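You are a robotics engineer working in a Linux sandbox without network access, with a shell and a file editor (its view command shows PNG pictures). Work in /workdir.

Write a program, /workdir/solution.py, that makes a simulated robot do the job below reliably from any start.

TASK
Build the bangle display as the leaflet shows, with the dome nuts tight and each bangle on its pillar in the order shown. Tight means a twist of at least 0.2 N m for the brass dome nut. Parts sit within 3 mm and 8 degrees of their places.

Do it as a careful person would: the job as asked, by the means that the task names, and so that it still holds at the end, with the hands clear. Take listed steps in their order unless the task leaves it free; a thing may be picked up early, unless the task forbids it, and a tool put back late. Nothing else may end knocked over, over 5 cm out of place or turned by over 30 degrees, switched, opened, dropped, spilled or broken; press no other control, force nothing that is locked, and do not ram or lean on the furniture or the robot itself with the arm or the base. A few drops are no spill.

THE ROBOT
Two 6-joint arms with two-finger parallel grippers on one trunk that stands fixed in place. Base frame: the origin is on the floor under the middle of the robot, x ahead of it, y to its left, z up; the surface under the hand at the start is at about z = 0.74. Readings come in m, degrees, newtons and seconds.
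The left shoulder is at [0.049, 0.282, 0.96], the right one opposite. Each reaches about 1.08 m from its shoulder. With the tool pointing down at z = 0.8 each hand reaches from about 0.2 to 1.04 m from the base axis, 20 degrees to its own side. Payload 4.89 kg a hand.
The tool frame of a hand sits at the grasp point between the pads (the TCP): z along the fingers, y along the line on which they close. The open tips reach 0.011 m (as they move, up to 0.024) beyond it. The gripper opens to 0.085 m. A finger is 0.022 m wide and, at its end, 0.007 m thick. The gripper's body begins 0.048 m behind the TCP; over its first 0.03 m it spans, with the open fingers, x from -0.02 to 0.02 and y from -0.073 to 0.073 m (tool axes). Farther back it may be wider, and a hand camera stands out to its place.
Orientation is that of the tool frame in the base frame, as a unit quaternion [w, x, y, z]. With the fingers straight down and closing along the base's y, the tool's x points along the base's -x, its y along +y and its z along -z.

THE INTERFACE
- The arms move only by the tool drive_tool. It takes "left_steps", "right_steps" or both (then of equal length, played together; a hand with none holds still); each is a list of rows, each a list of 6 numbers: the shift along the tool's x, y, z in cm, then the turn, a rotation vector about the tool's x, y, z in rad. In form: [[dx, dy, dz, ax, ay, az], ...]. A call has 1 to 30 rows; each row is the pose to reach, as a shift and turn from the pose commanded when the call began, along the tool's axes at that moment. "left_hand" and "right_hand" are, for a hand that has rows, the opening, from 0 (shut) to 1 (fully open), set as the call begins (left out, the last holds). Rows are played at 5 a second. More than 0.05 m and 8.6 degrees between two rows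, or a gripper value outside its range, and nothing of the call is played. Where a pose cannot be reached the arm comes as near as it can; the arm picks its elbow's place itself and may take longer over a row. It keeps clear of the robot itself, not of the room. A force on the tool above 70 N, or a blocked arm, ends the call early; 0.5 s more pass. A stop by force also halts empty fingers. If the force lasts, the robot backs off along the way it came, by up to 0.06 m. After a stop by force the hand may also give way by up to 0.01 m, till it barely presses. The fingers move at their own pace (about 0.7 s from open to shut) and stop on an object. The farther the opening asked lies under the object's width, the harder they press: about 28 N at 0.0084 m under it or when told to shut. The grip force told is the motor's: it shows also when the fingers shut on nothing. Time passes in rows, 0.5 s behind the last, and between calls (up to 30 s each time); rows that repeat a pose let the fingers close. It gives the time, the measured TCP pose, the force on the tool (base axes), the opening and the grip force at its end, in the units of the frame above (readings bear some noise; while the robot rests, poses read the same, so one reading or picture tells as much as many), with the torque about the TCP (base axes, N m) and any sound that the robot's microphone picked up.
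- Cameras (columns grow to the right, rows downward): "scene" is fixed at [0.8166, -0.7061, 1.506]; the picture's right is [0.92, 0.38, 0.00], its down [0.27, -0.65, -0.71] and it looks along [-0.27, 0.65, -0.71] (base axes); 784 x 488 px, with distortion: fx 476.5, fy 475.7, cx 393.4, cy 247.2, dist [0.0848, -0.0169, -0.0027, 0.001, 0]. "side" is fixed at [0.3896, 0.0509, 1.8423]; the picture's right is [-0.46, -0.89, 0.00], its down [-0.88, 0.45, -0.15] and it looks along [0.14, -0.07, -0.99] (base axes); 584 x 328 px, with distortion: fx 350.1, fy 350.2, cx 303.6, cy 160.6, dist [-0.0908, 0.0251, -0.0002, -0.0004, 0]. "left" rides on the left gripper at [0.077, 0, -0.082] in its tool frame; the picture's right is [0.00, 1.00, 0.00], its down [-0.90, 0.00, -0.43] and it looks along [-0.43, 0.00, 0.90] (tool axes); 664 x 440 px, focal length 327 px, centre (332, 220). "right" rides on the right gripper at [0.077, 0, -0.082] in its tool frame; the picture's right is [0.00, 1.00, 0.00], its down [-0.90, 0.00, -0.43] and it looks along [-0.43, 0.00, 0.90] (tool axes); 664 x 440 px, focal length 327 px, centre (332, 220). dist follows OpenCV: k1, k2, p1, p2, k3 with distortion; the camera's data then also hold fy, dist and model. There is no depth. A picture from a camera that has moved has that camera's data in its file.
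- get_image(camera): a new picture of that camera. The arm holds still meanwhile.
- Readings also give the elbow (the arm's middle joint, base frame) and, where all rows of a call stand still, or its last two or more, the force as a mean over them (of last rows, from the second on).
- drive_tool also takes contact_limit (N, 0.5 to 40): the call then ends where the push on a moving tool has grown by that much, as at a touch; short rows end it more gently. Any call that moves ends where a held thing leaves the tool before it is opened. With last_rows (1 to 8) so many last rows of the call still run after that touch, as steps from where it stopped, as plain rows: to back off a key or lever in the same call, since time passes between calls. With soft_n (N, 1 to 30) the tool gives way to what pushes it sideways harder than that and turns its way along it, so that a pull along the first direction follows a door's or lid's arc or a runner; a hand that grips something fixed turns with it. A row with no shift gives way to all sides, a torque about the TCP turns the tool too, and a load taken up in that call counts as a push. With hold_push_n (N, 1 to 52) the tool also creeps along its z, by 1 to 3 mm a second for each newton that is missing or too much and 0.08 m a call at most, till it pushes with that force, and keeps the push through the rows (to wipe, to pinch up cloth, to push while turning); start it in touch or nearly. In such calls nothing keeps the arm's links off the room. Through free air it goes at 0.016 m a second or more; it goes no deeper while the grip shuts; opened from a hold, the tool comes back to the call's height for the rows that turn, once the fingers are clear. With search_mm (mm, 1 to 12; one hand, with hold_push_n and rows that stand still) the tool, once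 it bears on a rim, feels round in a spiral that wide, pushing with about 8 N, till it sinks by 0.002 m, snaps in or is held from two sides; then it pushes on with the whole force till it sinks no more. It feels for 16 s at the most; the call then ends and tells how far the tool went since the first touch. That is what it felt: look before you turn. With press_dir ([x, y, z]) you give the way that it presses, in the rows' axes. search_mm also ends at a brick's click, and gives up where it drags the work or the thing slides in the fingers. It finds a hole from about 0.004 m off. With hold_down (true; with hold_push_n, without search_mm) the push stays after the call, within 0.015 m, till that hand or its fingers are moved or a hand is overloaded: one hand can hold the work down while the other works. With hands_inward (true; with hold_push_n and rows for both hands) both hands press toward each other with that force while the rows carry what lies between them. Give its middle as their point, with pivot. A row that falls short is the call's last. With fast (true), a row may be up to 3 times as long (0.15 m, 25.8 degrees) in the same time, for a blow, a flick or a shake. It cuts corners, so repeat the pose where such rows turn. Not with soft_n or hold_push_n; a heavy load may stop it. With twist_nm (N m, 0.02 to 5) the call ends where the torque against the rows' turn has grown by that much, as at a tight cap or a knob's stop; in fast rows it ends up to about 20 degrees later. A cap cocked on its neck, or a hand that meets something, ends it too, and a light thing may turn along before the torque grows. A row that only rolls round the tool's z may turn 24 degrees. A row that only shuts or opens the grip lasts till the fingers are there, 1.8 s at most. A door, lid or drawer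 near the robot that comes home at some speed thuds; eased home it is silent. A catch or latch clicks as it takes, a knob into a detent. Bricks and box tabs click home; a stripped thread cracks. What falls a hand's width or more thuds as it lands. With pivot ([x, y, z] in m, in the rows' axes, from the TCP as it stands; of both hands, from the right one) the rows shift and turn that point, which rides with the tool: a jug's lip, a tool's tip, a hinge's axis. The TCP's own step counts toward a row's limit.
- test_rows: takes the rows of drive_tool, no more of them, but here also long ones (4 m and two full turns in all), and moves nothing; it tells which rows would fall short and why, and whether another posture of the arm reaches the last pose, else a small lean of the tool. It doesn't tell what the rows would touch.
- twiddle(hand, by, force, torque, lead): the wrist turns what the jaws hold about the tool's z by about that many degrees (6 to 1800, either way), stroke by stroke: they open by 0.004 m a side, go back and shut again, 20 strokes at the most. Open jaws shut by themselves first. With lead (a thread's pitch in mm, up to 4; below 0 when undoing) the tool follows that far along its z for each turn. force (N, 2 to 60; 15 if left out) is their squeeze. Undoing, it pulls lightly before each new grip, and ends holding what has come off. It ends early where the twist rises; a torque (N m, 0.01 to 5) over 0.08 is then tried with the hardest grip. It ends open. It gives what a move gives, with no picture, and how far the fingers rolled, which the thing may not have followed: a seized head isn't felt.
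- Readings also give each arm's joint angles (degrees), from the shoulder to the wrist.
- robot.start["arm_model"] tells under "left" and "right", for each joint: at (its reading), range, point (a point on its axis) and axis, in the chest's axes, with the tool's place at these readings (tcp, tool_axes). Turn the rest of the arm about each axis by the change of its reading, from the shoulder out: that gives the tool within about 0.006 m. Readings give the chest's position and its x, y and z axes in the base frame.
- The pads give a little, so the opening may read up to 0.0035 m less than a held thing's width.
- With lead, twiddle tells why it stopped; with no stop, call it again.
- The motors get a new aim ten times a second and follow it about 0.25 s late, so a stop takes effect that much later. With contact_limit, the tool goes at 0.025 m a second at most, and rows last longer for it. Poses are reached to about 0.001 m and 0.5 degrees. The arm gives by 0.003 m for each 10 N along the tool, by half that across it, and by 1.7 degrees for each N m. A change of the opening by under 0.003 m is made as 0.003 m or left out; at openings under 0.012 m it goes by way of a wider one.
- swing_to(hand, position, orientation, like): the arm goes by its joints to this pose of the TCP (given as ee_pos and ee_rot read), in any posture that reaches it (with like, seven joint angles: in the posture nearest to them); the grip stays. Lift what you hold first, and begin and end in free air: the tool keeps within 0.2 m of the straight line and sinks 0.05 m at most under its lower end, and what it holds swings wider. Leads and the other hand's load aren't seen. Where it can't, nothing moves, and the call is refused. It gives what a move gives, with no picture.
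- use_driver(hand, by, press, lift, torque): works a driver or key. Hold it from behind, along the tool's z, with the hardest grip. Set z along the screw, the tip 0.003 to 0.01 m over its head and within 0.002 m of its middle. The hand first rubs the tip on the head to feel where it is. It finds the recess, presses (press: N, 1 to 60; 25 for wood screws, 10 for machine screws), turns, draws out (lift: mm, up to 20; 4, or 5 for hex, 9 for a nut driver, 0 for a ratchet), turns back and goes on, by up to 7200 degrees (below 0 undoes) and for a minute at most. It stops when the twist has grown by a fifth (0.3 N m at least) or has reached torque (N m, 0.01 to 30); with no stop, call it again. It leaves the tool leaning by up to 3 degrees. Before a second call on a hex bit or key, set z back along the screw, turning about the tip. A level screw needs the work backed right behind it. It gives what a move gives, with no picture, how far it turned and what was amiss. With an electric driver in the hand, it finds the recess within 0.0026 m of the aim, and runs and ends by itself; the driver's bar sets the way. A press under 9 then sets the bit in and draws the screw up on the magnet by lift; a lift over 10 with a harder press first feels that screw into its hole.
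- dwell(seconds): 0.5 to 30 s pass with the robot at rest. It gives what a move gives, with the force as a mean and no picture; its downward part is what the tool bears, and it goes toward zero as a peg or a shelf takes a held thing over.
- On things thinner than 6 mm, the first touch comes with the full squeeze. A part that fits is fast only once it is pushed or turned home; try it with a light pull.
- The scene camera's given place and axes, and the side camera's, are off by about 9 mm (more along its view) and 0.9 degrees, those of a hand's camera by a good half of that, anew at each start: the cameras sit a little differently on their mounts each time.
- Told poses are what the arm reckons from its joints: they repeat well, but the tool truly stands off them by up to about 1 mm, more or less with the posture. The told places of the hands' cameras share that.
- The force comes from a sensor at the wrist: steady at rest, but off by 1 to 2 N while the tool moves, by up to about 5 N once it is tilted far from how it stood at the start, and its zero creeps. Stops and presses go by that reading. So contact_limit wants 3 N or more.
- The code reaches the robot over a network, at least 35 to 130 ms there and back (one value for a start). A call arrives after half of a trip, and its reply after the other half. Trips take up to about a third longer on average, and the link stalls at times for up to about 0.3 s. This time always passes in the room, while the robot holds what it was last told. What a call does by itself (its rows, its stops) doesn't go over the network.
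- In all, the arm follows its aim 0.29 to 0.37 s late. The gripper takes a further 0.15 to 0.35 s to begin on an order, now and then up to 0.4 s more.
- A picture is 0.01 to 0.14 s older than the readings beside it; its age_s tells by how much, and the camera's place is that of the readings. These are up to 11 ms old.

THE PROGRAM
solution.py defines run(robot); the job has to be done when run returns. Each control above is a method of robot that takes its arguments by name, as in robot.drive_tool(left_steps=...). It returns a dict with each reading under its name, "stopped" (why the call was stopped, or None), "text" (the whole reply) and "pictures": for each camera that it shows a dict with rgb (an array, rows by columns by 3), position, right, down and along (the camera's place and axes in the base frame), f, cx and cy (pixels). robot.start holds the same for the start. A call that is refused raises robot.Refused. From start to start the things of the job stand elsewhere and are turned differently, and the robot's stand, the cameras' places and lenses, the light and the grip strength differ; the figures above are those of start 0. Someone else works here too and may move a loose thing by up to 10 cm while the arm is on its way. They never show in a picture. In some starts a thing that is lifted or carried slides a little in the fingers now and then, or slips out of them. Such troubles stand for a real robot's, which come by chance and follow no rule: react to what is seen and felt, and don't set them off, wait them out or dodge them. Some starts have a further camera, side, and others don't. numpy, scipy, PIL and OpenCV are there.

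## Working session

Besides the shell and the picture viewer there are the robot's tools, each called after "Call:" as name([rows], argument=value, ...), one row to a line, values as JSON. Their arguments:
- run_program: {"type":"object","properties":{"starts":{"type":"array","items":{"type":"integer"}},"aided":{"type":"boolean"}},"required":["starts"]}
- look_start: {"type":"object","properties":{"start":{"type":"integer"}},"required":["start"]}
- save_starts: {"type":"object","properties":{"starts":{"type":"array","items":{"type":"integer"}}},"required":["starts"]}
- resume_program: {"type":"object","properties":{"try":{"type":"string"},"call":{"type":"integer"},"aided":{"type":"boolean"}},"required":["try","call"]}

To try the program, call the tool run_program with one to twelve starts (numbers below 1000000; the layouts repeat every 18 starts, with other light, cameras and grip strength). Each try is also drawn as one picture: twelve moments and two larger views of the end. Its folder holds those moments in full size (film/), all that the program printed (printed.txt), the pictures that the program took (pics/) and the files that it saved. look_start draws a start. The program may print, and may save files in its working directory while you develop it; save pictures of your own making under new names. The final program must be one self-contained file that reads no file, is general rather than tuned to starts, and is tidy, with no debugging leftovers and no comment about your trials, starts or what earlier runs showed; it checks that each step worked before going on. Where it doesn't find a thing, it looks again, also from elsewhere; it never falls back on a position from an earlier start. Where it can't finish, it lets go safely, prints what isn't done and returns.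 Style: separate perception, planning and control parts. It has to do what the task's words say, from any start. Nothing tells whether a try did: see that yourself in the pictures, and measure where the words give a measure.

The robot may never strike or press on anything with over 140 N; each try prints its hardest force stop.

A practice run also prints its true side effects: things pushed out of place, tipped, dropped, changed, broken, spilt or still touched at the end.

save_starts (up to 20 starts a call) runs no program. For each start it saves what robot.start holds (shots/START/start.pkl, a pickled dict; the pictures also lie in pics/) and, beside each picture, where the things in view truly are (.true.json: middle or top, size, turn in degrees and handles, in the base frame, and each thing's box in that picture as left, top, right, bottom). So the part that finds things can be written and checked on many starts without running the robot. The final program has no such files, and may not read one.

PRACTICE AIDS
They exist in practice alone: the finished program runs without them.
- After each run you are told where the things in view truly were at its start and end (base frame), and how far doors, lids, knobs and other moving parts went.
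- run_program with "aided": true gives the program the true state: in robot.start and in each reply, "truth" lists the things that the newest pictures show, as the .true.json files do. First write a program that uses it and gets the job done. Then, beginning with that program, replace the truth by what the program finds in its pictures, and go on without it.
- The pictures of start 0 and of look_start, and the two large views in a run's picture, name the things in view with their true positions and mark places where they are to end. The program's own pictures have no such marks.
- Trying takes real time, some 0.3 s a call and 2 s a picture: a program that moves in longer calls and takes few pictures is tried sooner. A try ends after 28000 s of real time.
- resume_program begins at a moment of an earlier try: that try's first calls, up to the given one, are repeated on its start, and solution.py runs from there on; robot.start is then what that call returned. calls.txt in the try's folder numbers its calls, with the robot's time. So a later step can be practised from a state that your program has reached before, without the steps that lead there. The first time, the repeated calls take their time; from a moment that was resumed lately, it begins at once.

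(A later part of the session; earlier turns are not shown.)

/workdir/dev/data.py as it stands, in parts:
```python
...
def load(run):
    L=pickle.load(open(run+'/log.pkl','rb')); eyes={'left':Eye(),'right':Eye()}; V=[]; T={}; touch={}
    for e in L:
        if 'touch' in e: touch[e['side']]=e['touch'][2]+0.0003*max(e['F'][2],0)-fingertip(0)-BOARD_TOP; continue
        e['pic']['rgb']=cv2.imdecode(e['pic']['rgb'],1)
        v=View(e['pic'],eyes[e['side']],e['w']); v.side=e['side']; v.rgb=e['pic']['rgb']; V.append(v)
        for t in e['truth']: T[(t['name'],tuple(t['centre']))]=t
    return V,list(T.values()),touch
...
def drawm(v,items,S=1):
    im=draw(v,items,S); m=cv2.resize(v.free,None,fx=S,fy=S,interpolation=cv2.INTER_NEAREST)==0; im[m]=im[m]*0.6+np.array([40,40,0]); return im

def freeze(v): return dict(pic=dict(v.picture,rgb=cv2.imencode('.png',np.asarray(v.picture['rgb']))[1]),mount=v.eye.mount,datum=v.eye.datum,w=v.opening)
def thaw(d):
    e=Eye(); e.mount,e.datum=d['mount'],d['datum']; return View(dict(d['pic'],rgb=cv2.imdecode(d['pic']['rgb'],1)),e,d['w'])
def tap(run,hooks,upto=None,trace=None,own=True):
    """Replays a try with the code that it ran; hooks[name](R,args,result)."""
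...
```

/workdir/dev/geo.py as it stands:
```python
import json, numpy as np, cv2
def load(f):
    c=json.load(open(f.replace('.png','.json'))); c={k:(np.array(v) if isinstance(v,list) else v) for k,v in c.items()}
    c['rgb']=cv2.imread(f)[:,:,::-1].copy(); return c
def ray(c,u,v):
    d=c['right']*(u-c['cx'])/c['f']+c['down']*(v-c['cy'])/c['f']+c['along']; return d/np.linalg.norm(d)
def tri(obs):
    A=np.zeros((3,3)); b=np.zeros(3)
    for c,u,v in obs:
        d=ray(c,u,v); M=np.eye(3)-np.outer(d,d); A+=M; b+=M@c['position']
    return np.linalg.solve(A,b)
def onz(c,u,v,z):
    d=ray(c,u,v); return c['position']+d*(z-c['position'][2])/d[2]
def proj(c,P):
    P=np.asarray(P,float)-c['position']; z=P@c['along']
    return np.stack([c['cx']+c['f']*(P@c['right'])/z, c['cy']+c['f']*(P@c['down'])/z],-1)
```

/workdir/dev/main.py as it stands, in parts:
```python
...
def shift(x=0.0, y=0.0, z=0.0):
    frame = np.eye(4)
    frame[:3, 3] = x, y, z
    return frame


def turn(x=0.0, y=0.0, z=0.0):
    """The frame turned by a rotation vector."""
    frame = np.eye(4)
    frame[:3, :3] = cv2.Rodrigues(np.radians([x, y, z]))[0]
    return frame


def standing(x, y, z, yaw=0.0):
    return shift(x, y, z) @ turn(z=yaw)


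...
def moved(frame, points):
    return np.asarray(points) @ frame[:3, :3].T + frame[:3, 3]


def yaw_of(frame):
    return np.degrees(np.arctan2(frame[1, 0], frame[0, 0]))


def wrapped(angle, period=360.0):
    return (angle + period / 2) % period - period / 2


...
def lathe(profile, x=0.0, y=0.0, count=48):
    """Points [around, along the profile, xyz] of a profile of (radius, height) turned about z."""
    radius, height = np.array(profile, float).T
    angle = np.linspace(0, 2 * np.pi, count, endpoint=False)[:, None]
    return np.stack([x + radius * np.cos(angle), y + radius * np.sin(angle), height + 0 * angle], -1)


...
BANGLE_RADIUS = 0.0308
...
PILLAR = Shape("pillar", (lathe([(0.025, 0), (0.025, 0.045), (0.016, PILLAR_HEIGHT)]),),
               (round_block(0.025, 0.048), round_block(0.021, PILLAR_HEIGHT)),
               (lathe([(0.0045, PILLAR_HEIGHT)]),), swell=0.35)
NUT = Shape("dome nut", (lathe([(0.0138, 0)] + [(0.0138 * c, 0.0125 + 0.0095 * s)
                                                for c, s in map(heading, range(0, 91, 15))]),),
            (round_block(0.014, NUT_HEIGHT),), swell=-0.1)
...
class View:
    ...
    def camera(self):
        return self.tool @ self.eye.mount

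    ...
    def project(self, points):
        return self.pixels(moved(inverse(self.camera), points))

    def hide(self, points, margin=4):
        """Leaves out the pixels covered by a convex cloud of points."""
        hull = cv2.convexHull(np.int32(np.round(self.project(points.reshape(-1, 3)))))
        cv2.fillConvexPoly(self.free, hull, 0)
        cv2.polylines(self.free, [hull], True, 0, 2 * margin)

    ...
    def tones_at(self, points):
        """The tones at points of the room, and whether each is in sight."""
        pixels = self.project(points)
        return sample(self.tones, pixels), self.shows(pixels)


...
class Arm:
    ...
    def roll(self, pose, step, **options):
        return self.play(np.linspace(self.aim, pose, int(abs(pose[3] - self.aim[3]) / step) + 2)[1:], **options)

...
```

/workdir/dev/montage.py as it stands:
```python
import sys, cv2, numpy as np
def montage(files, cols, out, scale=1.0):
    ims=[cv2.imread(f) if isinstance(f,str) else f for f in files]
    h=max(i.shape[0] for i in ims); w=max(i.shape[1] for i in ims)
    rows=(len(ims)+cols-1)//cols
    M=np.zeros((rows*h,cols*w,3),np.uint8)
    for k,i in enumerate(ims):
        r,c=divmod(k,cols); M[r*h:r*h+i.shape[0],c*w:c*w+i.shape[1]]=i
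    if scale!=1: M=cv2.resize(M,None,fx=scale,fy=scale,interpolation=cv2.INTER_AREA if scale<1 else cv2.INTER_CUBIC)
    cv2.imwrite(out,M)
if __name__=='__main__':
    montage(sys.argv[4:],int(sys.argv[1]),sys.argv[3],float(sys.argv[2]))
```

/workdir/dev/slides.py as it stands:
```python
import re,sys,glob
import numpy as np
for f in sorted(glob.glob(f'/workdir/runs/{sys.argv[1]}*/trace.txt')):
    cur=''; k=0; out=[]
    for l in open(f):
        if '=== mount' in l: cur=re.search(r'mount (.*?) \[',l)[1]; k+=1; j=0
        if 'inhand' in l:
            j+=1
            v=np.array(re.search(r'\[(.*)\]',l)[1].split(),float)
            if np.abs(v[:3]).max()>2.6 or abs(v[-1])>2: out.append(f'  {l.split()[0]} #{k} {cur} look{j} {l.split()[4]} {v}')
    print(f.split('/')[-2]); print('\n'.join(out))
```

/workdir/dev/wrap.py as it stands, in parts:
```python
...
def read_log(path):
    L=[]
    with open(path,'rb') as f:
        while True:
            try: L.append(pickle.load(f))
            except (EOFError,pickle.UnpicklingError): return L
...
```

```bash
cd /workdir/dev; cat > bang.py <<'E'
import sys,glob,re,os
sys.path.insert(0,'/workdir/dev')
import wrap, numpy as np
LAY={'black':(0,0),'brown':(0,1),'blue':(0,2),'tan':(1,0),'pink':(1,1),'green':(1,2),'red':(2,0),'silver':(2,1),'purple':(2,2)}
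W=lambda a:(a+180)%360-180
for run in sorted(glob.glob(f'/workdir/runs/{sys.argv[1]}*')):
    L=wrap.read_log(run+'/log.pkl'); hist={}; base=None; pil=[]
    for n,(nm,kw,r) in enumerate(L):
        T=r.get('truth') or []
        for t in T:
            if 'base' in t['name']: base=t
        for t in T:
            if 'bangle' in t['name'] and base:
                c=t['name'].split()[0]; lv,st=LAY[c]
                a=np.radians(base['yaw']); R=np.array([[np.cos(a),-np.sin(a)],[np.sin(a),np.cos(a)]])
                d=R.T@(np.array(t['centre'][:2])-base['centre'][:2])-[(st-1)*0.1,-0.0165]
                if np.linalg.norm(d)<0.01 and abs(t['centre'][2]-0.7675-0.011*lv)<0.004:
                    s=(tuple(t['centre'][:2]),t['yaw'])
                    h=hist.setdefault(c,[])
                    if not h or h[-1][0]!=s: h.append((s,n,np.round(d*1000,1),W(t['yaw']-base['yaw']-(-115+25*lv))))
    print(os.path.basename(run))
    for c in LAY:
        if c in hist: print('  %-7s'%c,' | '.join(f'{n} ({d[0]:.1f},{d[1]:.1f}) {y:+.0f}' for _,n,d,y in hist[c]))
E
python3 bang.py 017
```

```text
017_start1
  black   356 (1.0,0.5) +1
  brown   375 (1.0,1.5) +1
  blue    394 (0.0,0.5) -2
  tan     417 (1.0,-0.5) +1 | 473 (1.0,-0.5) +2
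  pink    434 (-1.0,1.5) +1
  green   456 (0.0,1.5) +6 | 534 (1.0,1.5) +6
  red     473 (-1.0,0.5) -1 | 475 (0.0,0.5) -2
  silver  515 (-0.0,0.5) +1
  purple  534 (0.0,0.5) +0
017_start10
  black   348 (1.3,-0.2) +3
  brown   365 (0.3,-0.5) +1
  blue    384 (0.3,1.2) +0
  tan     407 (-0.7,0.7) -4
  pink    429 (0.3,1.5) +0
  green   451 (0.3,1.2) -4
  red     465 (1.3,-0.2) -1
  silver  482 (0.3,0.5) +0
  purple  504 (-1.7,1.2) -1
017_start11
  black   321 (0.4,1.0) +2
  brown   339 (-0.5,1.5) -3
  blue    356 (0.5,-0.0) +1
  tan     374 (0.4,2.0) +3 | 429 (0.5,3.0) +3
  pink    391 (0.5,1.5) +1
  green   409 (-0.5,-1.0) -3
  red     429 (-0.6,1.0) +0
  silver  451 (0.4,0.5) +0
  purple  468 (-0.4,2.0) +0 | 470 (-1.4,2.1) +0
017_start12
  black   314 (-1.0,2.5) -3
  brown   334 (1.0,1.5) +0
  blue    351 (0.0,0.5) +1
  tan     368 (-2.0,-0.5) +2
  pink    385 (-1.0,1.5) -3
  green   403 (0.0,0.5) -2
  red     423 (0.0,2.5) +0
  silver  449 (-1.0,1.5) -1
  purple  466 (-1.0,-0.5) +1
017_start13
017_start2
  black   376 (0.0,-0.5) +2
  brown   398 (-0.0,-1.5) +2
  blue    415 (-1.0,1.5) +4
  tan     437 (0.0,-1.5) -1
  pink    460 (-1.0,0.5) -1
  green   479 (-2.0,0.5) +0
  red     495 (0.0,-0.5) +1 | 497 (0.0,-0.5) +2
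  silver  516 (-1.0,0.5) -1
  purple  537 (0.0,-0.5) -1
017_start3
  black   490 (0.0,-0.5) +0
  brown   507 (2.0,1.5) +3
  blue    524 (-0.0,0.5) +1 | 681 (-0.0,1.5) +1
  tan     540 (2.0,-1.5) +1
  pink    558 (-1.0,0.5) +1
  green   578 (-0.0,0.5) +2
  red     594 (1.0,0.5) +1
  silver  617 (1.0,-0.5) -1 | 619 (-0.0,-0.5) -1
  purple  634 (-0.0,1.5) +1 | 636 (-0.0,1.5) +0
017_start4
  black   330 (1.0,1.5) +6
  brown   347 (-1.0,0.5) +3
  blue    367 (-0.0,0.5) +3
  tan     387 (0.0,1.5) -1
  pink    405 (1.0,1.5) +0
  green   422 (-0.0,2.5) +3
  red     440 (2.0,0.5) -1
  silver  456 (1.0,1.5) -2
  purple  473 (-2.0,1.5) +0
017_start5
  black   315 (-1.0,0.5) +0 | 437 (-4.0,-0.5) +6
  brown   335 (-0.0,1.5) -1
  blue    357 (0.0,0.5) +1
  tan     378 (0.0,0.5) -1 | 437 (-3.0,-1.5) +8 | 439 (-3.0,-2.5) +8 | 459 (-3.0,-1.5) +8 | 481 (-3.0,-2.5) +8 | 483 (-3.0,-1.5) +8
  pink    401 (-1.0,2.5) -1
  green   423 (-1.0,0.5) +0
  red     437 (0.0,0.5) -3 | 439 (0.0,-0.5) -3
  silver  459 (-0.0,1.5) +0 | 461 (-1.0,1.5) +0
  purple  481 (-1.0,0.5) +0
017_start6
  black   324 (1.0,-0.3) -1
  brown   345 (0.2,0.5) +2
  blue    368 (0.3,1.2) +0
  tan     387 (0.0,0.7) -3
  pink    404 (0.1,-0.5) -4
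  green   425 (0.3,0.2) -2
  red     441 (-0.0,-0.3) +1
  silver  465 (0.1,-0.5) -1
  purple  485 (0.3,0.2) +1
017_start8
  black   386 (0.0,1.5) +1
  brown   403 (-0.0,-0.5) -2
  blue    427 (0.0,-0.5) -3
  tan     452 (0.0,-1.5) -3
  pink    474 (-1.0,1.5) -2
  green   492 (0.0,-2.5) -3
  red     510 (0.0,1.5) -1 | 512 (1.0,1.5) -1
  silver  529 (-0.0,-0.5) -1
  purple  551 (0.0,-0.5) +1
017_start9
  black   313 (1.4,1.4) +0
  brown   335 (1.0,0.3) +2
  blue    352 (-1.2,0.3) -1
  tan     371 (0.6,2.5) +0
  pink    388 (1.1,1.2) +2
  green   410 (0.9,1.1) +1
  red     432 (0.3,0.5) +0
  silver  450 (0.9,-0.7) -1 | 452 (-0.1,-0.6) -2
  purple  473 (0.9,1.1) +1
```

```bash
cd /workdir/dev; sed -n '/ 425 .*=== mount/,/ 441 /p' ../runs/017_start5/trace.txt; cat > bang2.py <<'E'
import sys,glob,re,os
sys.path.insert(0,'/workdir/dev')
import wrap, numpy as np
LAY={'black':(0,0),'brown':(0,1),'blue':(0,2),'tan':(1,0),'pink':(1,1),'green':(1,2),'red':(2,0),'silver':(2,1),'purple':(2,2)}
W=lambda a:(a+180)%360-180
for run in sorted(glob.glob(f'/workdir/runs/{sys.argv[1]}*')):
    L=wrap.read_log(run+'/log.pkl'); hist={}; base=None; pil=[]
    for n,(nm,kw,r) in enumerate(L):
        T=r.get('truth') or []
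        for t in T:
            if 'base' in t['name']: base=t
        for t in T:
            if 'bangle' in t['name'] and base:
                c=t['name'].split()[0]; lv,st=LAY[c]
                a=np.radians(base['yaw']); R=np.array([[np.cos(a),-np.sin(a)],[np.sin(a),np.cos(a)]])
                d=R.T@(np.array(t['centre'][:2])-base['centre'][:2])-[(st-1)*0.1,-0.0165]
                if np.linalg.norm(d)<0.01 and t['centre'][2]<0.81:
                    s=(tuple(t['centre']),t['yaw'])
                    h=hist.setdefault(c,[])
                    if not h or h[-1][0]!=s: h.append((s,n,np.round(d*1000,1),W(t['yaw']-base['yaw']-(-115+25*lv)),t['centre'][2],t['tilt']))
    print(os.path.basename(run))
    for c in LAY:
        if c in hist: print('  %-7s'%c,' | '.join(f'{n} z{z*1000:.0f} t{ti} ({d[0]:.0f},{d[1]:.0f}) {y:+.0f}' for _,n,d,y,z,ti in hist[c][:3]))
E
python3 bang2.py 017 | head -70
```

```text
 425  925.4 === mount red bangle [-100.  -16.   44.  -65.]
 425  925.4 plan left [473.  245.8 758.4  24.5   0.    0. ] [569.7 126.4 805.5  77.7   0.    0. ] 6.2 clutter 
 427  930.4 cand bangle [([473.0, 245.8], 0.45)]
 427  930.4   fit bangle sup 0.81/192 d [0.1 0.1 0. ] [473.  245.9 740.    0. ]
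 427  930.4   clasp 152.0
 427  930.4 plan left [473.  245.9 758.4  24.5   0.    0. ] [569.7 126.4 805.5  77.7   0.    0. ] 5.2 clutter 46
 429  938.0   creep False [ 0.3 -0.3 -0.2] z 758.3 F [ 0.6 -0.1  1.6]
 430  938.0   fit bangle sup 0.68/276 d [-0.1 -0.2  0. ] [472.9 245.8 740.  152. ]
 431  940.1   fingers 59.0 67.2 F [0.6 0.1 1.8]
 433  943.8   inhand sup 0.81/229 [ 1.   0.4 -0.8  0. ] z 871.3
 433  943.8   clasp 2.0
 433  943.8   fit base sup 0.94/380 d [-0.4 -0.3 -0. ] [585.5  26.2 740.  -89.9]
 434  946.1   creep False [-0.2  0.1 -0. ] z 868.7 F [1.7 0.3 1.2]
 435  946.1   inhand sup 0.84/230 [ 0.2 -0.1 -0.2  0.1] z 851.4
 435  946.1   clasp 0.0
 435  946.1   fit base sup 0.88/420 d [0.  0.2 0. ] [585.6  26.4 740.  -89.8]
 436  947.8   centre [ 0.13 -0.22  0.05]
 437  954.7   creep True [-0.1 -0.5  1.4] z 802.0 F [1.3 0.9 2.6]
 438  954.7   inhand sup 0.72/61 [-0.  -0.2  1.  -0. ] z 783.7
 438  954.7   clasp 16.0
 439  956.7   fingers 82.0 82.0 F [0.8 1.  1.9]
 441  958.4   SEAT red bangle sup 0.73/94 [0.13 0.4  0.01 0.  ]
017_start1
  black   354 z788 t0 (1,0) -1 | 356 z767 t0 (1,0) +1 | 473 z768 t0 (1,0) +1
  brown   373 z788 t0 (1,2) -1 | 375 z767 t0 (1,2) +1
  blue    392 z788 t0 (0,0) -1 | 394 z767 t0 (0,0) -2
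  tan     415 z787 t0 (1,-0) +1 | 417 z778 t0 (1,-0) +1 | 473 z779 t0 (1,-0) +2
  pink    432 z788 t0 (-1,2) +1 | 434 z778 t0 (-1,2) +1
  green   454 z789 t0 (0,2) +6 | 456 z778 t0 (0,2) +6 | 534 z778 t0 (1,2) +6
  red     473 z790 t0 (-1,0) -1 | 475 z789 t0 (0,0) -2
  silver  515 z790 t0 (-0,0) +1 | 517 z789 t0 (-0,0) +1
  purple  534 z789 t0 (0,0) +0
017_start10
  black   346 z788 t0 (0,-0) +1 | 348 z767 t0 (1,-0) +3
  brown   363 z788 t0 (0,-0) +1 | 365 z767 t0 (0,-0) +1
  blue    382 z788 t0 (0,1) +2 | 384 z767 t0 (0,1) +0
  tan     405 z788 t0 (0,-0) -2 | 407 z778 t0 (-1,1) -4
  pink    427 z788 t0 (1,2) -1 | 429 z778 t0 (0,2) +0
  green   449 z788 t0 (1,1) -1 | 451 z778 t0 (0,1) -4
  red     465 z789 t0 (1,-0) -1
  silver  482 z789 t0 (0,0) +0
  purple  504 z789 t0 (-2,1) -1
017_start11
  black   319 z788 t0 (0,1) +1 | 321 z767 t0 (0,1) +2
  brown   337 z788 t0 (-0,2) -1 | 339 z767 t0 (-0,2) -3
  blue    354 z788 t0 (0,-0) -1 | 356 z767 t0 (0,-0) +1 | 468 z768 t0 (0,-0) +1
  tan     372 z788 t0 (-1,2) +1 | 374 z778 t0 (0,2) +3 | 429 z778 t0 (0,3) +3
  pink    389 z787 t0 (0,2) +0 | 391 z778 t0 (0,2) +1
  green   407 z788 t0 (0,-0) -1 | 409 z778 t0 (-0,-1) -3 | 468 z779 t0 (-0,-1) -3
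  red     429 z789 t0 (-1,1) +0
  silver  451 z790 t0 (0,0) +0 | 453 z789 t0 (0,0) +0
  purple  468 z790 t0 (-0,2) +0 | 470 z789 t0 (-1,2) +0
017_start12
  black   312 z788 t0 (-1,2) -1 | 314 z767 t0 (-1,2) -3
  brown   332 z786 t0 (1,2) -1 | 334 z767 t0 (1,2) +0
  blue    349 z788 t0 (0,0) -1 | 351 z767 t0 (0,0) +1
  tan     366 z785 t0 (-1,-0) +0 | 368 z778 t0 (-2,-0) +2
  pink    383 z789 t0 (-1,2) -2 | 384 z789 t0 (-1,2) -2 | 385 z778 t0 (-1,2) -3
  green   401 z788 t0 (0,0) -2 | 403 z778 t0 (0,0) -2
  red     423 z789 t0 (0,2) +0
  silver  449 z790 t1 (-1,2) -1 | 451 z789 t0 (-1,2) -1
  purple  466 z789 t0 (-1,-0) +1
017_start13
017_start2
  black   374 z788 t0 (0,-0) +1 | 376 z767 t0 (0,-0) +2
  brown   396 z788 t0 (-0,-0) +2 | 398 z767 t0 (-0,-2) +2
  blue    413 z789 t0 (-1,2) +2 | 414 z789 t0 (-2,2) +2 | 415 z767 t0 (-1,2) +4
  tan     435 z787 t0 (0,-2) +0 | 437 z778 t0 (0,-2) -1
  pink    458 z789 t0 (-1,0) +0 | 460 z778 t0 (-1,0) -1
  green   477 z788 t0 (-2,0) +1 | 478 z789 t0 (-2,0) +1 | 479 z778 t0 (-2,0) +0
  red     495 z790 t0 (0,-0) +1 | 497 z789 t0 (0,-0) +2
  silver  516 z790 t0 (-1,0) -1 | 518 z789 t0 (-1,0) -1
  purple  537 z789 t0 (0,-0) -1 | 538 z790 t0 (0,-0) -1 | 539 z789 t0 (0,-0) -1
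017_start3
  black   488 z788 t0 (0,-0) +1 | 490 z767 t0 (0,-0) +0 | 594 z768 t0 (0,-0) +0
  brown   505 z788 t0 (2,2) +1 | 507 z767 t0 (2,2) +3
  blue    522 z787 t0 (-0,2) +1 | 524 z767 t0 (-0,0) +1 | 681 z767 t0 (-0,2) +1
  tan     538 z788 t0 (1,0) +1 | 540 z778 t0 (2,-2) +1 | 594 z779 t0 (2,-2) +1
  pink    556 z787 t0 (-1,0) +1 | 558 z778 t0 (-1,0) +1 | 617 z779 t0 (-1,0) +1
  green   576 z788 t0 (1,0) +1 | 578 z778 t0 (-0,0) +2 | 634 z779 t0 (-0,0) +2
  red     594 z790 t0 (1,0) +1 | 596 z789 t0 (1,0) +1
  silver  617 z790 t0 (1,-0) -1 | 619 z789 t0 (-0,-0) -1
  purple  634 z790 t0 (-0,2) +1 | 636 z789 t0 (-0,2) +0
017_start4
  black   328 z788 t0 (1,2) +4 | 330 z767 t0 (1,2) +6
  brown   345 z787 t0 (-1,0) +1 | 347 z767 t0 (-1,0) +3
  blue    365 z788 t0 (-0,0) +1 | 367 z767 t0 (-0,0) +3 | 473 z768 t0 (-0,0) +3
  tan     385 z787 t0 (0,0) -2 | 387 z778 t0 (0,2) -1
  pink    403 z788 t0 (1,2) -1 | 405 z778 t0 (1,2) +0
  green   420 z788 t0 (-0,2) +2 | 422 z778 t0 (-0,2) +3 | 473 z779 t0 (-0,2) +3
  red     440 z789 t0 (2,0) -1
  silver  456 z789 t0 (1,2) -2
```

```bash
cd /workdir/dev; cat > t.py <<'E'
from data import *
D=[]
for run in sorted(glob.glob('/workdir/runs/017_*')):
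    run=os.path.basename(run)
    def near(R,frame):
        T=[t for t in (R.last.get('truth') or []) if 'bangle' in t['name']]
        t=min(T,key=lambda t:np.linalg.norm(np.array(t['centre'])-frame[:3,3]-[0,0,.0055])) if T else None
        return t if t and np.linalg.norm(np.array(t['centre'])-frame[:3,3]-[0,0,.0055])<0.008 else None
    def h(R,a,r):
        views,frame=a[:2]
        if len(views)!=1: return
        t=near(R,frame)
        if t: D.append(dict(run=run,n=R.n,kind='clasp',v=freeze(views[0]),free=cv2.imencode('.png',views[0].free)[1],frame=frame,within=a[2] if len(a)>2 else 180,r=r,t=t))
    def h2(R,a,r):
        if a[0].name!='bangle' or len(a[1])!=1: return
        t=near(R,r.frame)
        if t and a[1][0].tool[2,3]<0.78: D.append(dict(run=run,n=R.n,kind='low',v=freeze(a[1][0]),free=cv2.imencode('.png',a[1][0].free)[1],frame=r.frame,within=16,r=0,t=t))
    tap(run,{'clasp_turn':h,'seek_standing':h2})
    print(run,len(D),flush=True)
pickle.dump(D,open('clasp.pkl','wb'))
E
time python3 t.py; ls -la clasp.pkl
```

```text
Trying again: the pillar is not between the fingers.
Trying again: the pillar is not where it was.
Trying again: the silver bangle could not be lined up.
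017_start1 62
Trying again: the pillar is not where it was.
017_start10 118
017_start11 174
017_start12 232
Trying again: the dome nut slipped out of the fingers.
Trying again: the dome nut is not to be seen.
Trying again: the dome nut is not to be seen.
Trying again: the dome nut is not to be seen.
Trying again: the dome nut is not to be seen.
Trying again: the dome nut is not to be seen.
Trying again: the dome nut is not to be seen.
Stopped: the dome nut is not to be seen. Not done: set the left dome nut, set the middle dome nut, set the right dome nut, tighten the left dome nut, tighten the middle dome nut, tighten the right dome nut, put on the black bangle, put on the brown bangle, put on the blue bangle, put on the tan bangle, put on the pink bangle, put on the green bangle, put on the red bangle, put on the silver bangle, put on the purple bangle, set the left post, set the right post, set the header sign.
017_start13 232
017_start2 288
Trying again: the pillar is not between the fingers.
Trying again: the pillar is not where it was.
017_start3 343
017_start4 397
017_start5 453
017_start6 512
017_start8 568
017_start9 627
-rw-r--r-- 1 agent agent 246849651 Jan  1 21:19 clasp.pkl
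real	7m17.402s
user	7m13.495s
sys	0m6.556s
```

```bash
cd /workdir/dev; cat > t.py <<'E'
from data import *
import collections
D=pickle.load(open('clasp.pkl','rb'))
G=collections.defaultdict(list)
for d in D:
    c=d['t']['name'].split()[0]; z=d['frame'][2,3]
    k='low' if d['kind']=='low' else 'table' if z<0.745 else 'hand' if z>0.83 else 'seat' if d['within']==30 else 'down'
    d['k']=k
    if k!='low': G[k].append((wrapped(yaw_of(d['frame'])+d['r']-d['t']['yaw']),c,d['run'][4:],d['n']))
for k,v in G.items():
    e=np.array([x[0] for x in v]); print(k,len(e),'mean %.2f sd %.2f'%(e.mean(),e.std()),np.percentile(np.abs(e),[50,90,99]))
    print('   ',[(round(x[0],1),)+x[1:] for x in v if abs(x[0])>3][:30])
E
python3 t.py
```

```text
table 116 mean 0.03 sd 0.96 [1.   1.   2.85]
    []
hand 213 mean 0.10 sd 1.34 [0.98 1.92 3.87]
    [(np.float64(-5.7), 'green', 'start1', 444), (np.float64(-5.8), 'green', 'start1', 446), (np.float64(3.4), 'silver', 'start12', 439), (np.float64(-3.6), 'black', 'start4', 323), (np.float64(-3.9), 'black', 'start4', 325)]
down 99 mean 0.85 sd 13.92 [15.35 17.6  21.88]
    [(np.float64(7.3), 'brown', 'start1', 374), (np.float64(-14.5), 'blue', 'start1', 393), (np.float64(-16.9), 'tan', 'start1', 416), (np.float64(-17.0), 'pink', 'start1', 433), (np.float64(-21.8), 'green', 'start1', 455), (np.float64(17.1), 'red', 'start1', 474), (np.float64(15.4), 'silver', 'start1', 516), (np.float64(-16.8), 'brown', 'start10', 364), (np.float64(14.3), 'blue', 'start10', 383), (np.float64(18.0), 'tan', 'start10', 406), (np.float64(-14.5), 'pink', 'start10', 428), (np.float64(17.4), 'green', 'start10', 450), (np.float64(17.5), 'red', 'start10', 466), (np.float64(27.4), 'pink', 'start10', 483), (np.float64(-17.3), 'black', 'start11', 320), (np.float64(-3.3),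 'brown', 'start11', 338), (np.float64(16.9), 'blue', 'start11', 355), (np.float64(-17.2), 'tan', 'start11', 373), (np.float64(-16.4), 'pink', 'start11', 390), (np.float64(17.2), 'green', 'start11', 408), (np.float64(15.7), 'red', 'start11', 430), (np.float64(16.0), 'silver', 'start11', 452), (np.float64(-16.3), 'purple', 'start11', 469), (np.float64(-15.3), 'blue', 'start12', 350), (np.float64(-14.7), 'pink', 'start12', 384), (np.float64(-14.3), 'green', 'start12', 402), (np.float64(15.4), 'red', 'start12', 424), (np.float64(16.5), 'silver', 'start12', 450), (np.float64(-15.9), 'purple', 'start12', 467), (np.float64(-17.6), 'brown', 'start2', 397)]
seat 99 mean 0.03 sd 1.94 [1.27 2.99 5.83]
    [(np.float64(-5.8), 'green', 'start1', 458), (np.float64(4.2), 'tan', 'start10', 409), (np.float64(4.4), 'green', 'start10', 453), (np.float64(-3.1), 'tan', 'start11', 376), (np.float64(-3.7), 'blue', 'start2', 417), (np.float64(-5.9), 'black', 'start4', 332), (np.float64(3.2), 'red', 'start5', 441), (np.float64(3.0), 'tan', 'start6', 389), (np.float64(4.0), 'pink', 'start6', 406)]
```

```bash
cd /workdir/dev; cat > t.py <<'E'
from data import *
D=pickle.load(open('clasp.pkl','rb'))
prev=None; E=[]; ims=[]
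for d in D:
    c=d['t']['name'].split()[0]; z=d['frame'][2,3]
    k='low' if d['kind']=='low' else 'table' if z<0.745 else 'hand' if z>0.83 else 'seat' if d['within']==30 else 'down'
    if k=='hand' and prev=='low': E.append((wrapped(yaw_of(d['frame'])-d['t']['yaw']),wrapped(yaw_of(d['frame'])+d['r']-d['t']['yaw']),c,d['run'],d['n']))
    prev=k
    if (d['run'],d['n']) in (('017_start1',444),('017_start4',323),('017_start12',439),('017_start1',458),('017_start4',332),('017_start1',455)):
        v=thaw(d['v']); v.free=cv2.imdecode(d['free'],0); im=drawm(v,[],2)
        P=v.project(moved(d['frame']@turn(z=d['t']['yaw']-yaw_of(d['frame'])),[[0,0,.0098],[BANGLE_RADIUS,0,.0098]]))
        p=np.int32((P+.5)*2); cv2.circle(im,tuple(p[1].tolist()),2,(0,0,255),-1)
        x,y=np.clip(p[0]-[260,210],0,[1328-520,880-420]); ims.append(im[y:y+420,x:x+520])
e=np.array([x[:2] for x in E]); print(len(e),e.mean(0),e.std(0),np.abs(e).max(0)); print([x for x in E if abs(x[0])>2])
cv2.imwrite('/workdir/v/a.png',np.vstack([np.hstack(ims[:3]),np.hstack(ims[3:6])]))
E
python3 t.py
```

```text
100 [-0.01  0.07] [1.08 1.35] [3.73 5.73]
[(np.float64(-3.7273266417924162), np.float64(-5.727326641792416), 'green', '017_start1', 444), (np.float64(-2.438891479126397), np.float64(-0.43889147912639714), 'black', '017_start10', 340), (np.float64(2.488620402030449), np.float64(-1.511379597969551), 'black', '017_start11', 312), (np.float64(-2.885933216722975), np.float64(1.1140667832770248), 'red', '017_start8', 503), (np.float64(-3.185247919288912), np.float64(0.814752080711088), 'black', '017_start9', 302)]
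```

View /workdir/v/a.png

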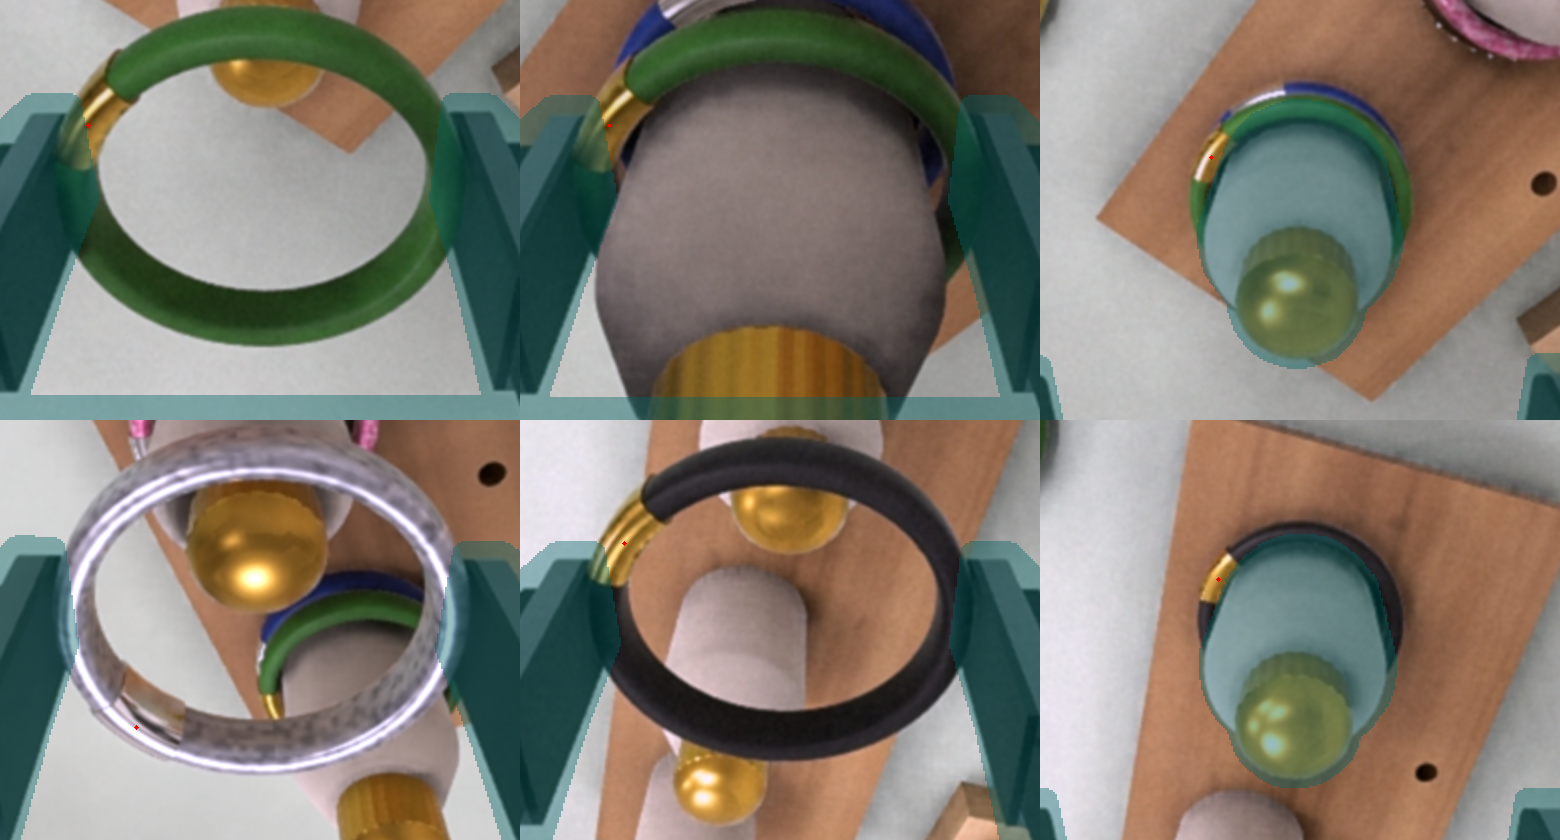

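```bash
cd /workdir/dev; cat > t.py <<'E'
from data import *
import collections
D=pickle.load(open('clasp.pkl','rb'))
out=[]
for d in D:
    c=d['t']['name'].split()[0]; z=d['frame'][2,3]
    k='low' if d['kind']=='low' else 'table' if z<0.745 else 'hand' if z>0.83 else 'seat' if d['within']==30 else 'down'
    if k=='down': continue
    v=thaw(d['v'])
    F=d['frame']@turn(z=wrapped(d['t']['yaw']-yaw_of(d['frame'])))
    if k=='seat':
        lv=round((z-0.762)/0.011); P=standing(*F[:2,3],0.762)
        cl=moved(P,PILLAR.solids[0].reshape(-1,3)); cl[:,2]=np.maximum(cl[:,2],z+0.011); v.hide(cl,1)
        v.hide(moved(P@shift(z=0.062),NUT.solids[0].reshape(-1,3)),1)
    top=moved(F,lathe([(BANGLE_RADIUS+dr,0.0104) for dr in (-0.001,0,0.001)],count=360))
    tones,shown=v.tones_at(top)
    out.append((k,c,d['run'],d['n'],tones.mean(1),shown.all(1),np.linalg.norm(v.camera[:3,3]-F[:3,3])))
pickle.dump(out,open('clasp2.pkl','wb'))
E
python3 t.py; cat > t2.py <<'E'
import pickle,numpy as np,collections
np.set_printoptions(precision=2,suppress=True,linewidth=200)
O=pickle.load(open('clasp2.pkl','rb'))
W=lambda a:(a+180)%360-180
ang=W(np.arange(360.))
def odd(t,s,wl=0.15):
    off=np.linalg.norm((t-np.median(t[s],0))*[wl,1,1],axis=1)
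    return off
for c in ('black','brown','blue','tan','pink','green','red','silver','purple'):
    P=np.array([np.where(s,odd(t,s),np.nan) for k,cc,_,_,t,s,_ in O if cc==c and k in('low','table')])
    m=np.nanmedian(P,0); print(c,np.roll(m,22)[:45:2], 'rest90',np.nanpercentile(P[:,30:330],90).round(2))
E
python3 t2.py
```

```text
black [0.02 0.03 0.06 0.4  0.68 0.84 0.87 0.87 0.86 0.86 0.86 0.84 0.84 0.86 0.88 0.87 0.87 0.84 0.64 0.43 0.07 0.03 0.03] rest90 0.04
brown [0.04 0.04 0.04 0.17 0.34 0.37 0.37 0.37 0.38 0.37 0.37 0.37 0.37 0.37 0.37 0.36 0.36 0.36 0.33 0.12 0.04 0.05 0.05] rest90 0.08
blue [0.05 0.05 0.05 0.29 0.66 0.73 0.74 0.74 0.74 0.74 0.74 0.74 0.74 0.73 0.74 0.74 0.74 0.73 0.68 0.28 0.07 0.08 0.09] rest90 0.09
tan [0.04 0.04 0.06 0.27 0.51 0.57 0.57 0.57 0.57 0.57 0.58 0.58 0.57 0.57 0.57 0.57 0.57 0.57 0.5  0.2  0.04 0.04 0.04] rest90 0.07
pink [0.16 0.1  0.09 0.07 0.36 0.5  0.51 0.51 0.51 0.51 0.51 0.51 0.51 0.51 0.52 0.52 0.52 0.52 0.44 0.16 0.14 0.13 0.03] rest90 0.12
green [0.05 0.06 0.07 0.23 0.61 0.74 0.75 0.75 0.75 0.74 0.74 0.75 0.75 0.75 0.75 0.75 0.74 0.74 0.63 0.34 0.09 0.09 0.09] rest90 0.1
red [0.09 0.09 0.08 0.41 0.88 0.97 0.97 0.97 0.97 0.97 0.97 0.96 0.96 0.97 0.98 0.97 0.98 0.96 0.89 0.41 0.1  0.08 0.09] rest90 0.13
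silver [0.01 0.01 0.01 0.01 0.05 0.08 0.08 0.08 0.08 0.08 0.08 0.08 0.08 0.08 0.08 0.08 0.08 0.08 0.06 0.02 0.01 0.01 0.01] rest90 0.02
purple [0.11 0.11 0.09 0.31 1.16 1.61 1.65 1.67 1.66 1.64 1.65 1.65 1.67 1.66 1.65 1.66 1.67 1.62 1.14 0.33 0.1  0.12 0.1 ] rest90 0.13
```

```bash
cd /workdir/dev; python3 slides.py 01[4-7] | grep -v "bangle look3"; grep -l "slipped" ../runs/*/trace.txt
```

```text
014_start0
  61 #1 pillar None look1 0.86/178 [-0.21 -0.53  3.88 -0.16  0.29 -0.  ]
014_start3

014_start7

016_start0
  588 #18 header sign None look4 0.95/141 [ 2.67  0.02  0.11  0.01 -0.28 -0.04]
016_start3

016_start7

016_start8
  189 #5 dome nut None look1 0.98/45 [-2.61 -0.06  1.88 -0.    0.41 -0.01]
  443 #9 bangle blue look1 0.49/222 [-1.5   0.4  -4.42 -0.34 10.13  0.03]
  447 #9 bangle blue look3 0.92/173 [ 1.71 -0.61 -8.24  0.3  -9.11 -0.03]
  470 #9 bangle blue look7 0.91/148 [-0.07  0.02 -3.65 -0.05 -0.14  0.01]
017_start1
  444 #14 green bangle look1 0.93/214 [-0.   0.1 -5.6  0.1]
017_start10
017_start11
  121 #4 dome nut look1 0.94/47 [-1.3 -0.   0.5 -2.3]
  320 #7 black bangle look4 0.90/48 [-1.6  0.1  1.  -2.4]
017_start12
  325 #8 brown bangle look1 0.80/199 [ 0.9  0.2 -3.5  0. ]
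  362 #10 tan bangle look1 0.81/198 [ 0.1  0.3 -3.4  0. ]
  462 #15 purple bangle look1 0.82/198 [ 0.5  0.2 -3.3  0. ]
017_start13
  82 #2 pillar look3 0.75/197 [ 1.3  0.1 -1.3 -2.1]
017_start2
  106 #2 pillar look3 0.78/190 [-1.5 -0.2  1.3  2.6]
  175 #5 dome nut look1 0.98/50 [-2.7 -0.1  0.2 -0. ]
017_start3
  233 #5 pillar look3 0.71/180 [ 1.  -0.1 -0.7 -2.1]
  300 #7 dome nut look2 0.94/51 [-0.   0.   0.1 -2.8]
017_start4

017_start5
  127 #5 dome nut look1 0.93/55 [-1.4  0.2  1.1  3.3]
017_start6
017_start8
  219 #6 dome nut look6 0.98/47 [ 0.2 -0.   3.7 -0. ]
017_start9
../runs/017_start13/trace.txt
```

```bash
cd /workdir/dev; cat > t2.py <<'E'
import pickle,numpy as np,collections
np.set_printoptions(precision=2,suppress=True,linewidth=200)
O=pickle.load(open('clasp2.pkl','rb'))
W=lambda a,p=360:(a+p/2)%p-p/2
ang=W(np.arange(360.))
def est(t,s,within,hw=15.5,soft=2.0,pct=96):
    off=np.linalg.norm((t-np.median(t[s],0))*[0.15,1,1],axis=1)
    odd=s*(np.minimum(off/np.percentile(off[s],pct),1)-0.5)
    tries=np.arange(-within,within,0.25)
    arcs=np.clip((hw-np.abs(W(ang-tries[:,None])))/(2*soft)+0.5,0,1)
    m=arcs@odd
    return tries[m.argmax()],m.max()
for hw,soft in ((15.5,2),(15.5,1),(15.5,3),(15,2),(16,2)):
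    print(hw,soft)
    for kind in ('table','low','hand','seat'):
        R=[(*est(t,s,180 if kind in('table','low') else 30,hw,soft),c,r[4:],n,s[np.abs(ang)<25].mean().round(2)) for k,c,r,n,t,s,_ in O if k==kind]
        e=np.array([x[0] for x in R]); m=np.array([x[1] for x in R]); g=m>6
        print('  ',kind,len(e),g.sum(),'sd %.2f'%e[g].std(),np.percentile(np.abs(e[g]),[50,90,99,100]),np.percentile(m,[0,5,50]))
        if (hw,soft)==(15.5,2): print('       ',[(float(x[0]),round(float(x[1]),1),x[2],x[3],x[4],float(x[5])) for x in R if abs(x[0])>2.2][:14])
E
python3 t2.py
```

```text
15.5 2
   table 116 116 sd 0.53 [0.5  0.5  1.35 1.5 ] [11.85 12.52 13.89]
        []
   low 100 100 sd 0.66 [0.5 0.6 1.5 1.5] [11.59 13.   14.03]
        []
   hand 213 209 sd 0.79 [0.5  1.5  2.42 2.5 ] [ 4.61  9.04 13.61]
        [(2.5, 9.5, 'silver', 'start1', 489, 0.71), (2.5, 8.3, 'silver', 'start1', 491, 0.71), (2.5, 8.7, 'silver', 'start1', 493, 0.71)]
   seat 99 68 sd 6.82 [ 0.5   2.5  29.83 30.  ] [ 0.   0.  12.6]
        [(29.75, 2.7, 'tan', 'start1', 419, 0.0), (2.5, 12.6, 'pink', 'start1', 436, 1.0), (-3.5, 12.0, 'silver', 'start1', 519, 1.0), (-30.0, 0.0, 'purple', 'start1', 538, 0.0), (29.75, 2.3, 'brown', 'start10', 367, 0.0), (-8.5, 1.1, 'green', 'start10', 453, 0.08), (-7.5, 4.3, 'red', 'start10', 469, 0.27), (2.5, 12.3, 'silver', 'start10', 486, 1.0), (29.75, 3.9, 'black', 'start11', 323, 0.0), (29.75, 0.1, 'tan', 'start11', 376, 0.0), (-30.0, 13.1, 'silver', 'start11', 455, 0.2), (29.75, 2.7, 'tan', 'start12', 370, 0.04), (-16.5, 0.8, 'silver', 'start12', 453, 0.06), (29.75, 1.8, 'brown', 'start2', 400, 0.0)]
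15.5 1
   table 116 116 sd 0.53 [0.5  0.5  1.35 1.5 ] [12.04 12.73 14.15]
   low 100 100 sd 0.68 [0.5 1.5 1.5 1.5] [11.79 13.28 14.36]
   hand 213 212 sd 0.79 [0.5 1.5 1.5 2.5] [ 4.76  9.27 13.85]
   seat 99 68 sd 6.87 [ 0.5   2.5  29.83 30.  ] [ 0.   0.  12.8]
15.5 3
   table 116 116 sd 0.54 [0.5 0.5 1.5 1.5] [11.55 12.22 13.56]
   low 100 100 sd 0.69 [0.5 1.5 1.5 1.5] [11.25 12.63 13.62]
   hand 213 209 sd 0.71 [0.5 1.5 1.5 2.5] [ 4.4   8.79 13.24]
   seat 99 68 sd 6.88 [ 0.5   2.5  29.83 30.  ] [ 0.    0.   12.35]
15 2
   table 116 116 sd 0.45 [0. 1. 1. 1.] [11.88 12.68 13.87]
   low 100 100 sd 0.70 [0.5 1.  1.  1. ] [11.66 13.04 14.  ]
   hand 213 210 sd 0.68 [0. 1. 2. 2.] [ 4.8   9.19 13.61]
   seat 99 68 sd 6.87 [ 0.5   2.3  29.83 30.  ] [ 0.    0.   12.76]
16 2
   table 116 116 sd 0.45 [0. 1. 1. 1.] [11.63 12.31 13.86]
   low 100 100 sd 0.71 [1. 1. 1. 1.] [11.34 12.84 13.97]
   hand 213 209 sd 1.07 [1. 2. 3. 4.] [ 4.32  8.84 13.49]
   seat 99 68 sd 6.82 [ 0.    2.3  29.83 30.  ] [ 0.    0.   12.48]
```

```bash
cd /workdir/dev; sed -n '/=== mount silver/,/=== mount purple/p' ../runs/017_start1/trace.txt | cut -c1-150 | head -48; echo; awk '$1<240' ../runs/017_start3/trace.txt | grep -E "===|!!|found|creep True|SEAT" | cut -c1-150
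```

```text
 477 1027.6 === mount silver bangle [  0. -16.  44. -65.]
 477 1027.6 plan left [576.1 368.3 758.4  63.5   0.    0. ] [594.2  20.4 805.4 -27.3   0.    0. ] 6.4 clutter 
 479 1032.2 cand bangle [([576.1, 370.3], 0.72)]
 479 1032.2   fit bangle sup 0.89/187 d [-0.  -1.4  0. ] [576.1 369.  740.   -0. ]
 479 1032.2   clasp -64.0
 479 1032.2 plan left [576.1 369.  758.4  63.5   0.    0. ] [594.2  20.4 805.4 -27.3   0.    0. ] 5.2 clutter 42
 481 1039.3   creep False [ 0.1 -0.4 -0.3] z 758.2 F [0.8 0.2 0.7]
 482 1039.3   fit bangle sup 0.79/262 d [-0.3  0.   0. ] [575.8 369.  740.  -64. ]
 483 1041.4   fingers 59.0 67.3 F [ 1.  -0.1  0.6]
 485 1046.2   inhand sup 0.90/219 [ 0.8  0.1 -0.7  0.2] z 871.4
 485 1046.2   clasp -2.0
 485 1046.2   fit base sup 0.92/691 d [ 0. -0. -0.] [610.2  20.5 740.  -89.8]
 486 1048.3   creep False [-0.3  0.2  0.1] z 868.9 F [1.1 0.  1. ]
 487 1048.3   inhand sup 0.94/219 [ 0.   0.1 -0.1  0.1] z 851.1
 487 1048.3   clasp 2.0
 487 1048.3   fit base sup 0.90/782 d [ 0.1 -0.1  0. ] [610.3  20.3 740.  -89.8]
 488 1049.7   creep False [ 0.4 -0.5  0.3] z 869.0 F [0.4 0.2 0.5]
 489 1049.7   inhand sup 0.92/219 [ 0.1 -0.  -0.1  0.1] z 851.2
 489 1049.7   clasp -2.0
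 489 1049.7   fit base sup 0.90/775 d [-0.4 -0.1  0. ] [609.8  20.3 740.  -89.8]
 490 1051.1   creep False [0.2 0.1 0. ] z 868.6 F [0.8 0.  0.5]
 491 1051.1   inhand sup 0.94/219 [-0.  0.  0.  0.] z 851.0
 491 1051.1   clasp 2.0
 491 1051.1   fit base sup 0.89/784 d [0.2 0.2 0. ] [610.1  20.4 740.  -89.8]
 492 1052.5   creep False [-0.  -0.  -0.1] z 868.5 F [1.1 0.5 0.9]
 493 1052.5   inhand sup 0.91/219 [ 0.  -0.  -0.1  0.1] z 851.2
 493 1052.5   clasp -2.0
 493 1052.5   fit base sup 0.86/775 d [ 0.  -0.1  0. ] [610.1  20.4 740.  -89.8]
 494 1053.9   creep False [-0.1 -0.  -0. ] z 868.5 F [1.2 0.3 1. ]
 494 1053.9 !! free the silver bangle could not be lined up
 496 1065.8   creep True [0.1 0.  4.8] z 758.3 F [1.1 0.2 1.3]
 497 1067.1   fingers 82.0 82.4 F [0.9 0.2 1.1]
 498 1068.8 === mount silver bangle [  0. -16.  44. -65.]
 498 1068.8 !! search silver bangle [575.9 369.  740.8 -65.9]
 502 1076.6 cand bangle [([575.9, 369.0], 0.73)]
 502 1076.6   fit bangle sup 0.68/274 d [-1.  -4.4 -0. ] [575.  364.7 740.   -0. ]
 502 1076.6   clasp 170.0
 502 1076.6 found [575.  364.7 740.  170. ]
 502 1076.6 plan left [575.  364.7 758.4  42.5   0.    0. ] [594.1  20.3 805.4  77.7   0.    0. ] 5.4 clutter 
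 504 1080.4 cand bangle [([577.0, 370.7], 0.72)]
 504 1080.4   fit bangle sup 0.95/186 d [-1.  -0.4  0. ] [575.9 370.3 740.    0. ]
 504 1080.4   clasp -64.0
 504 1080.4 plan left [575.9 370.3 758.4  63.5   0.    0. ] [594.1  20.3 805.4 -27.3   0.    0. ] 5.4 clutter 22
 506 1087.8   creep False [ 0.1 -0.4  0.4] z 758.9 F [1.5 0.1 1.2]
 507 1087.8   fit bangle sup 0.84/262 d [-0.3 -0.3  0. ] [575.6 369.9 740.  -64. ]
 508 1090.0   fingers 59.0 67.3 F [1.4 0.1 1.4]
 510 1094.8   inhand sup 0.88/217 [ 0.7  0.1 -0.2  0.1] z 871.3
 510 1094.8   clasp 0.0

  23   44.9   creep True [-0.  -0.1 11.6] z 785.8 F [ 0.5 -0.8  0.5]
  46   94.1   creep True [ 0.3 -0.2 11.9] z 786.1 F [0.4 0.3 0.4]
  48   97.6 === mount pillar [-100.  -16.   22.    0.]
  53  124.3 !! free the pillar is not between the fingers
  55  127.2 === mount pillar [-100.  -16.   22.    0.]
  57  129.6 !! free the pillar is not where it was
  59  132.7 === mount pillar [-100.  -16.   22.    0.]
  59  132.7 !! search pillar [ 541.3 -199.8  740.     0. ]
  63  139.9 found [ 571.5 -117.7  740.    -0. ]
  81  170.6   creep True [-0.   0.5 58.4] z 855.6 F [-0.2  1.2 -0.1]
  86  175.8   creep True [-0.2  0.5 67.8] z 864.9 F [ 0.4  0.9 -0.5]
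  94  184.1   creep True [ 0.3 -0.7 79.8] z 877.1 F [-0.3  0.3  1.2]
 107  202.5   creep True [-0.1 -0.4  3.4] z 801.0 F [-0.2  0.   0.9]
 111  205.7   SEAT pillar sup 0.92/139 [0.48 0.37 0.35 0.  ]
 111  205.7 === mount pillar [  0. -16.  22.   0.]
 129  237.7   creep True [ 0.   0.6 63. ] z 860.3 F [0.4 1.  2. ]
 134  243.4   creep True [ 0.3  0.5 63.1] z 860.3 F [0.6 0.8 0.7]
 139  247.8   creep True [ 0.1 -0.1 79.7] z 877.3 F [-0.1  0.5  1.7]
 149  259.8   creep True [-0.2 -1.  63. ] z 860.3 F [-0.2 -0.1  1.1]
 157  269.3   creep True [ 0.4 -0.1 62.8] z 860.2 F [0.3 0.  0.6]
 167  280.1   creep True [ 0.1 -0.  80.1] z 877.3 F [0.4 0.2 0.6]
 172  284.6   creep True [-0.   0.2 79.3] z 877.1 F [-0.4  0.4  1.2]
 177  290.3   creep True [-0.6 -0.2 61.5] z 859.5 F [0.2 0.5 0. ]
 188  302.3   creep True [-0.6 -0.4 80.6] z 877.0 F [ 0.3 -0.1  0.6]
 197  311.8   creep True [ 0.4  0.1 80.3] z 877.0 F [-0.1  0.5  0.7]
 205  320.0   creep True [-0.3 -0.  80.2] z 877.0 F [0.4 0.1 1.1]
 215  336.2   creep True [0.2 0.1 3.7] z 800.8 F [0.3 0.3 1.1]
 219  339.2   SEAT pillar sup 0.81/140 [-0.62  0.73  0.3  -0.  ]
 219  339.2 === mount pillar [100. -16.  22.   0.]
 232  367.6   creep True [0.1 0.7 4.4] z 801.2 F [0.  0.4 0.8]
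 236  370.7   SEAT pillar sup 0.83/140 [ 0.76 -0.17  0.63 -0.  ]
 236  370.7 === mount dome nut [-100.  -16.   91.    0.]
```

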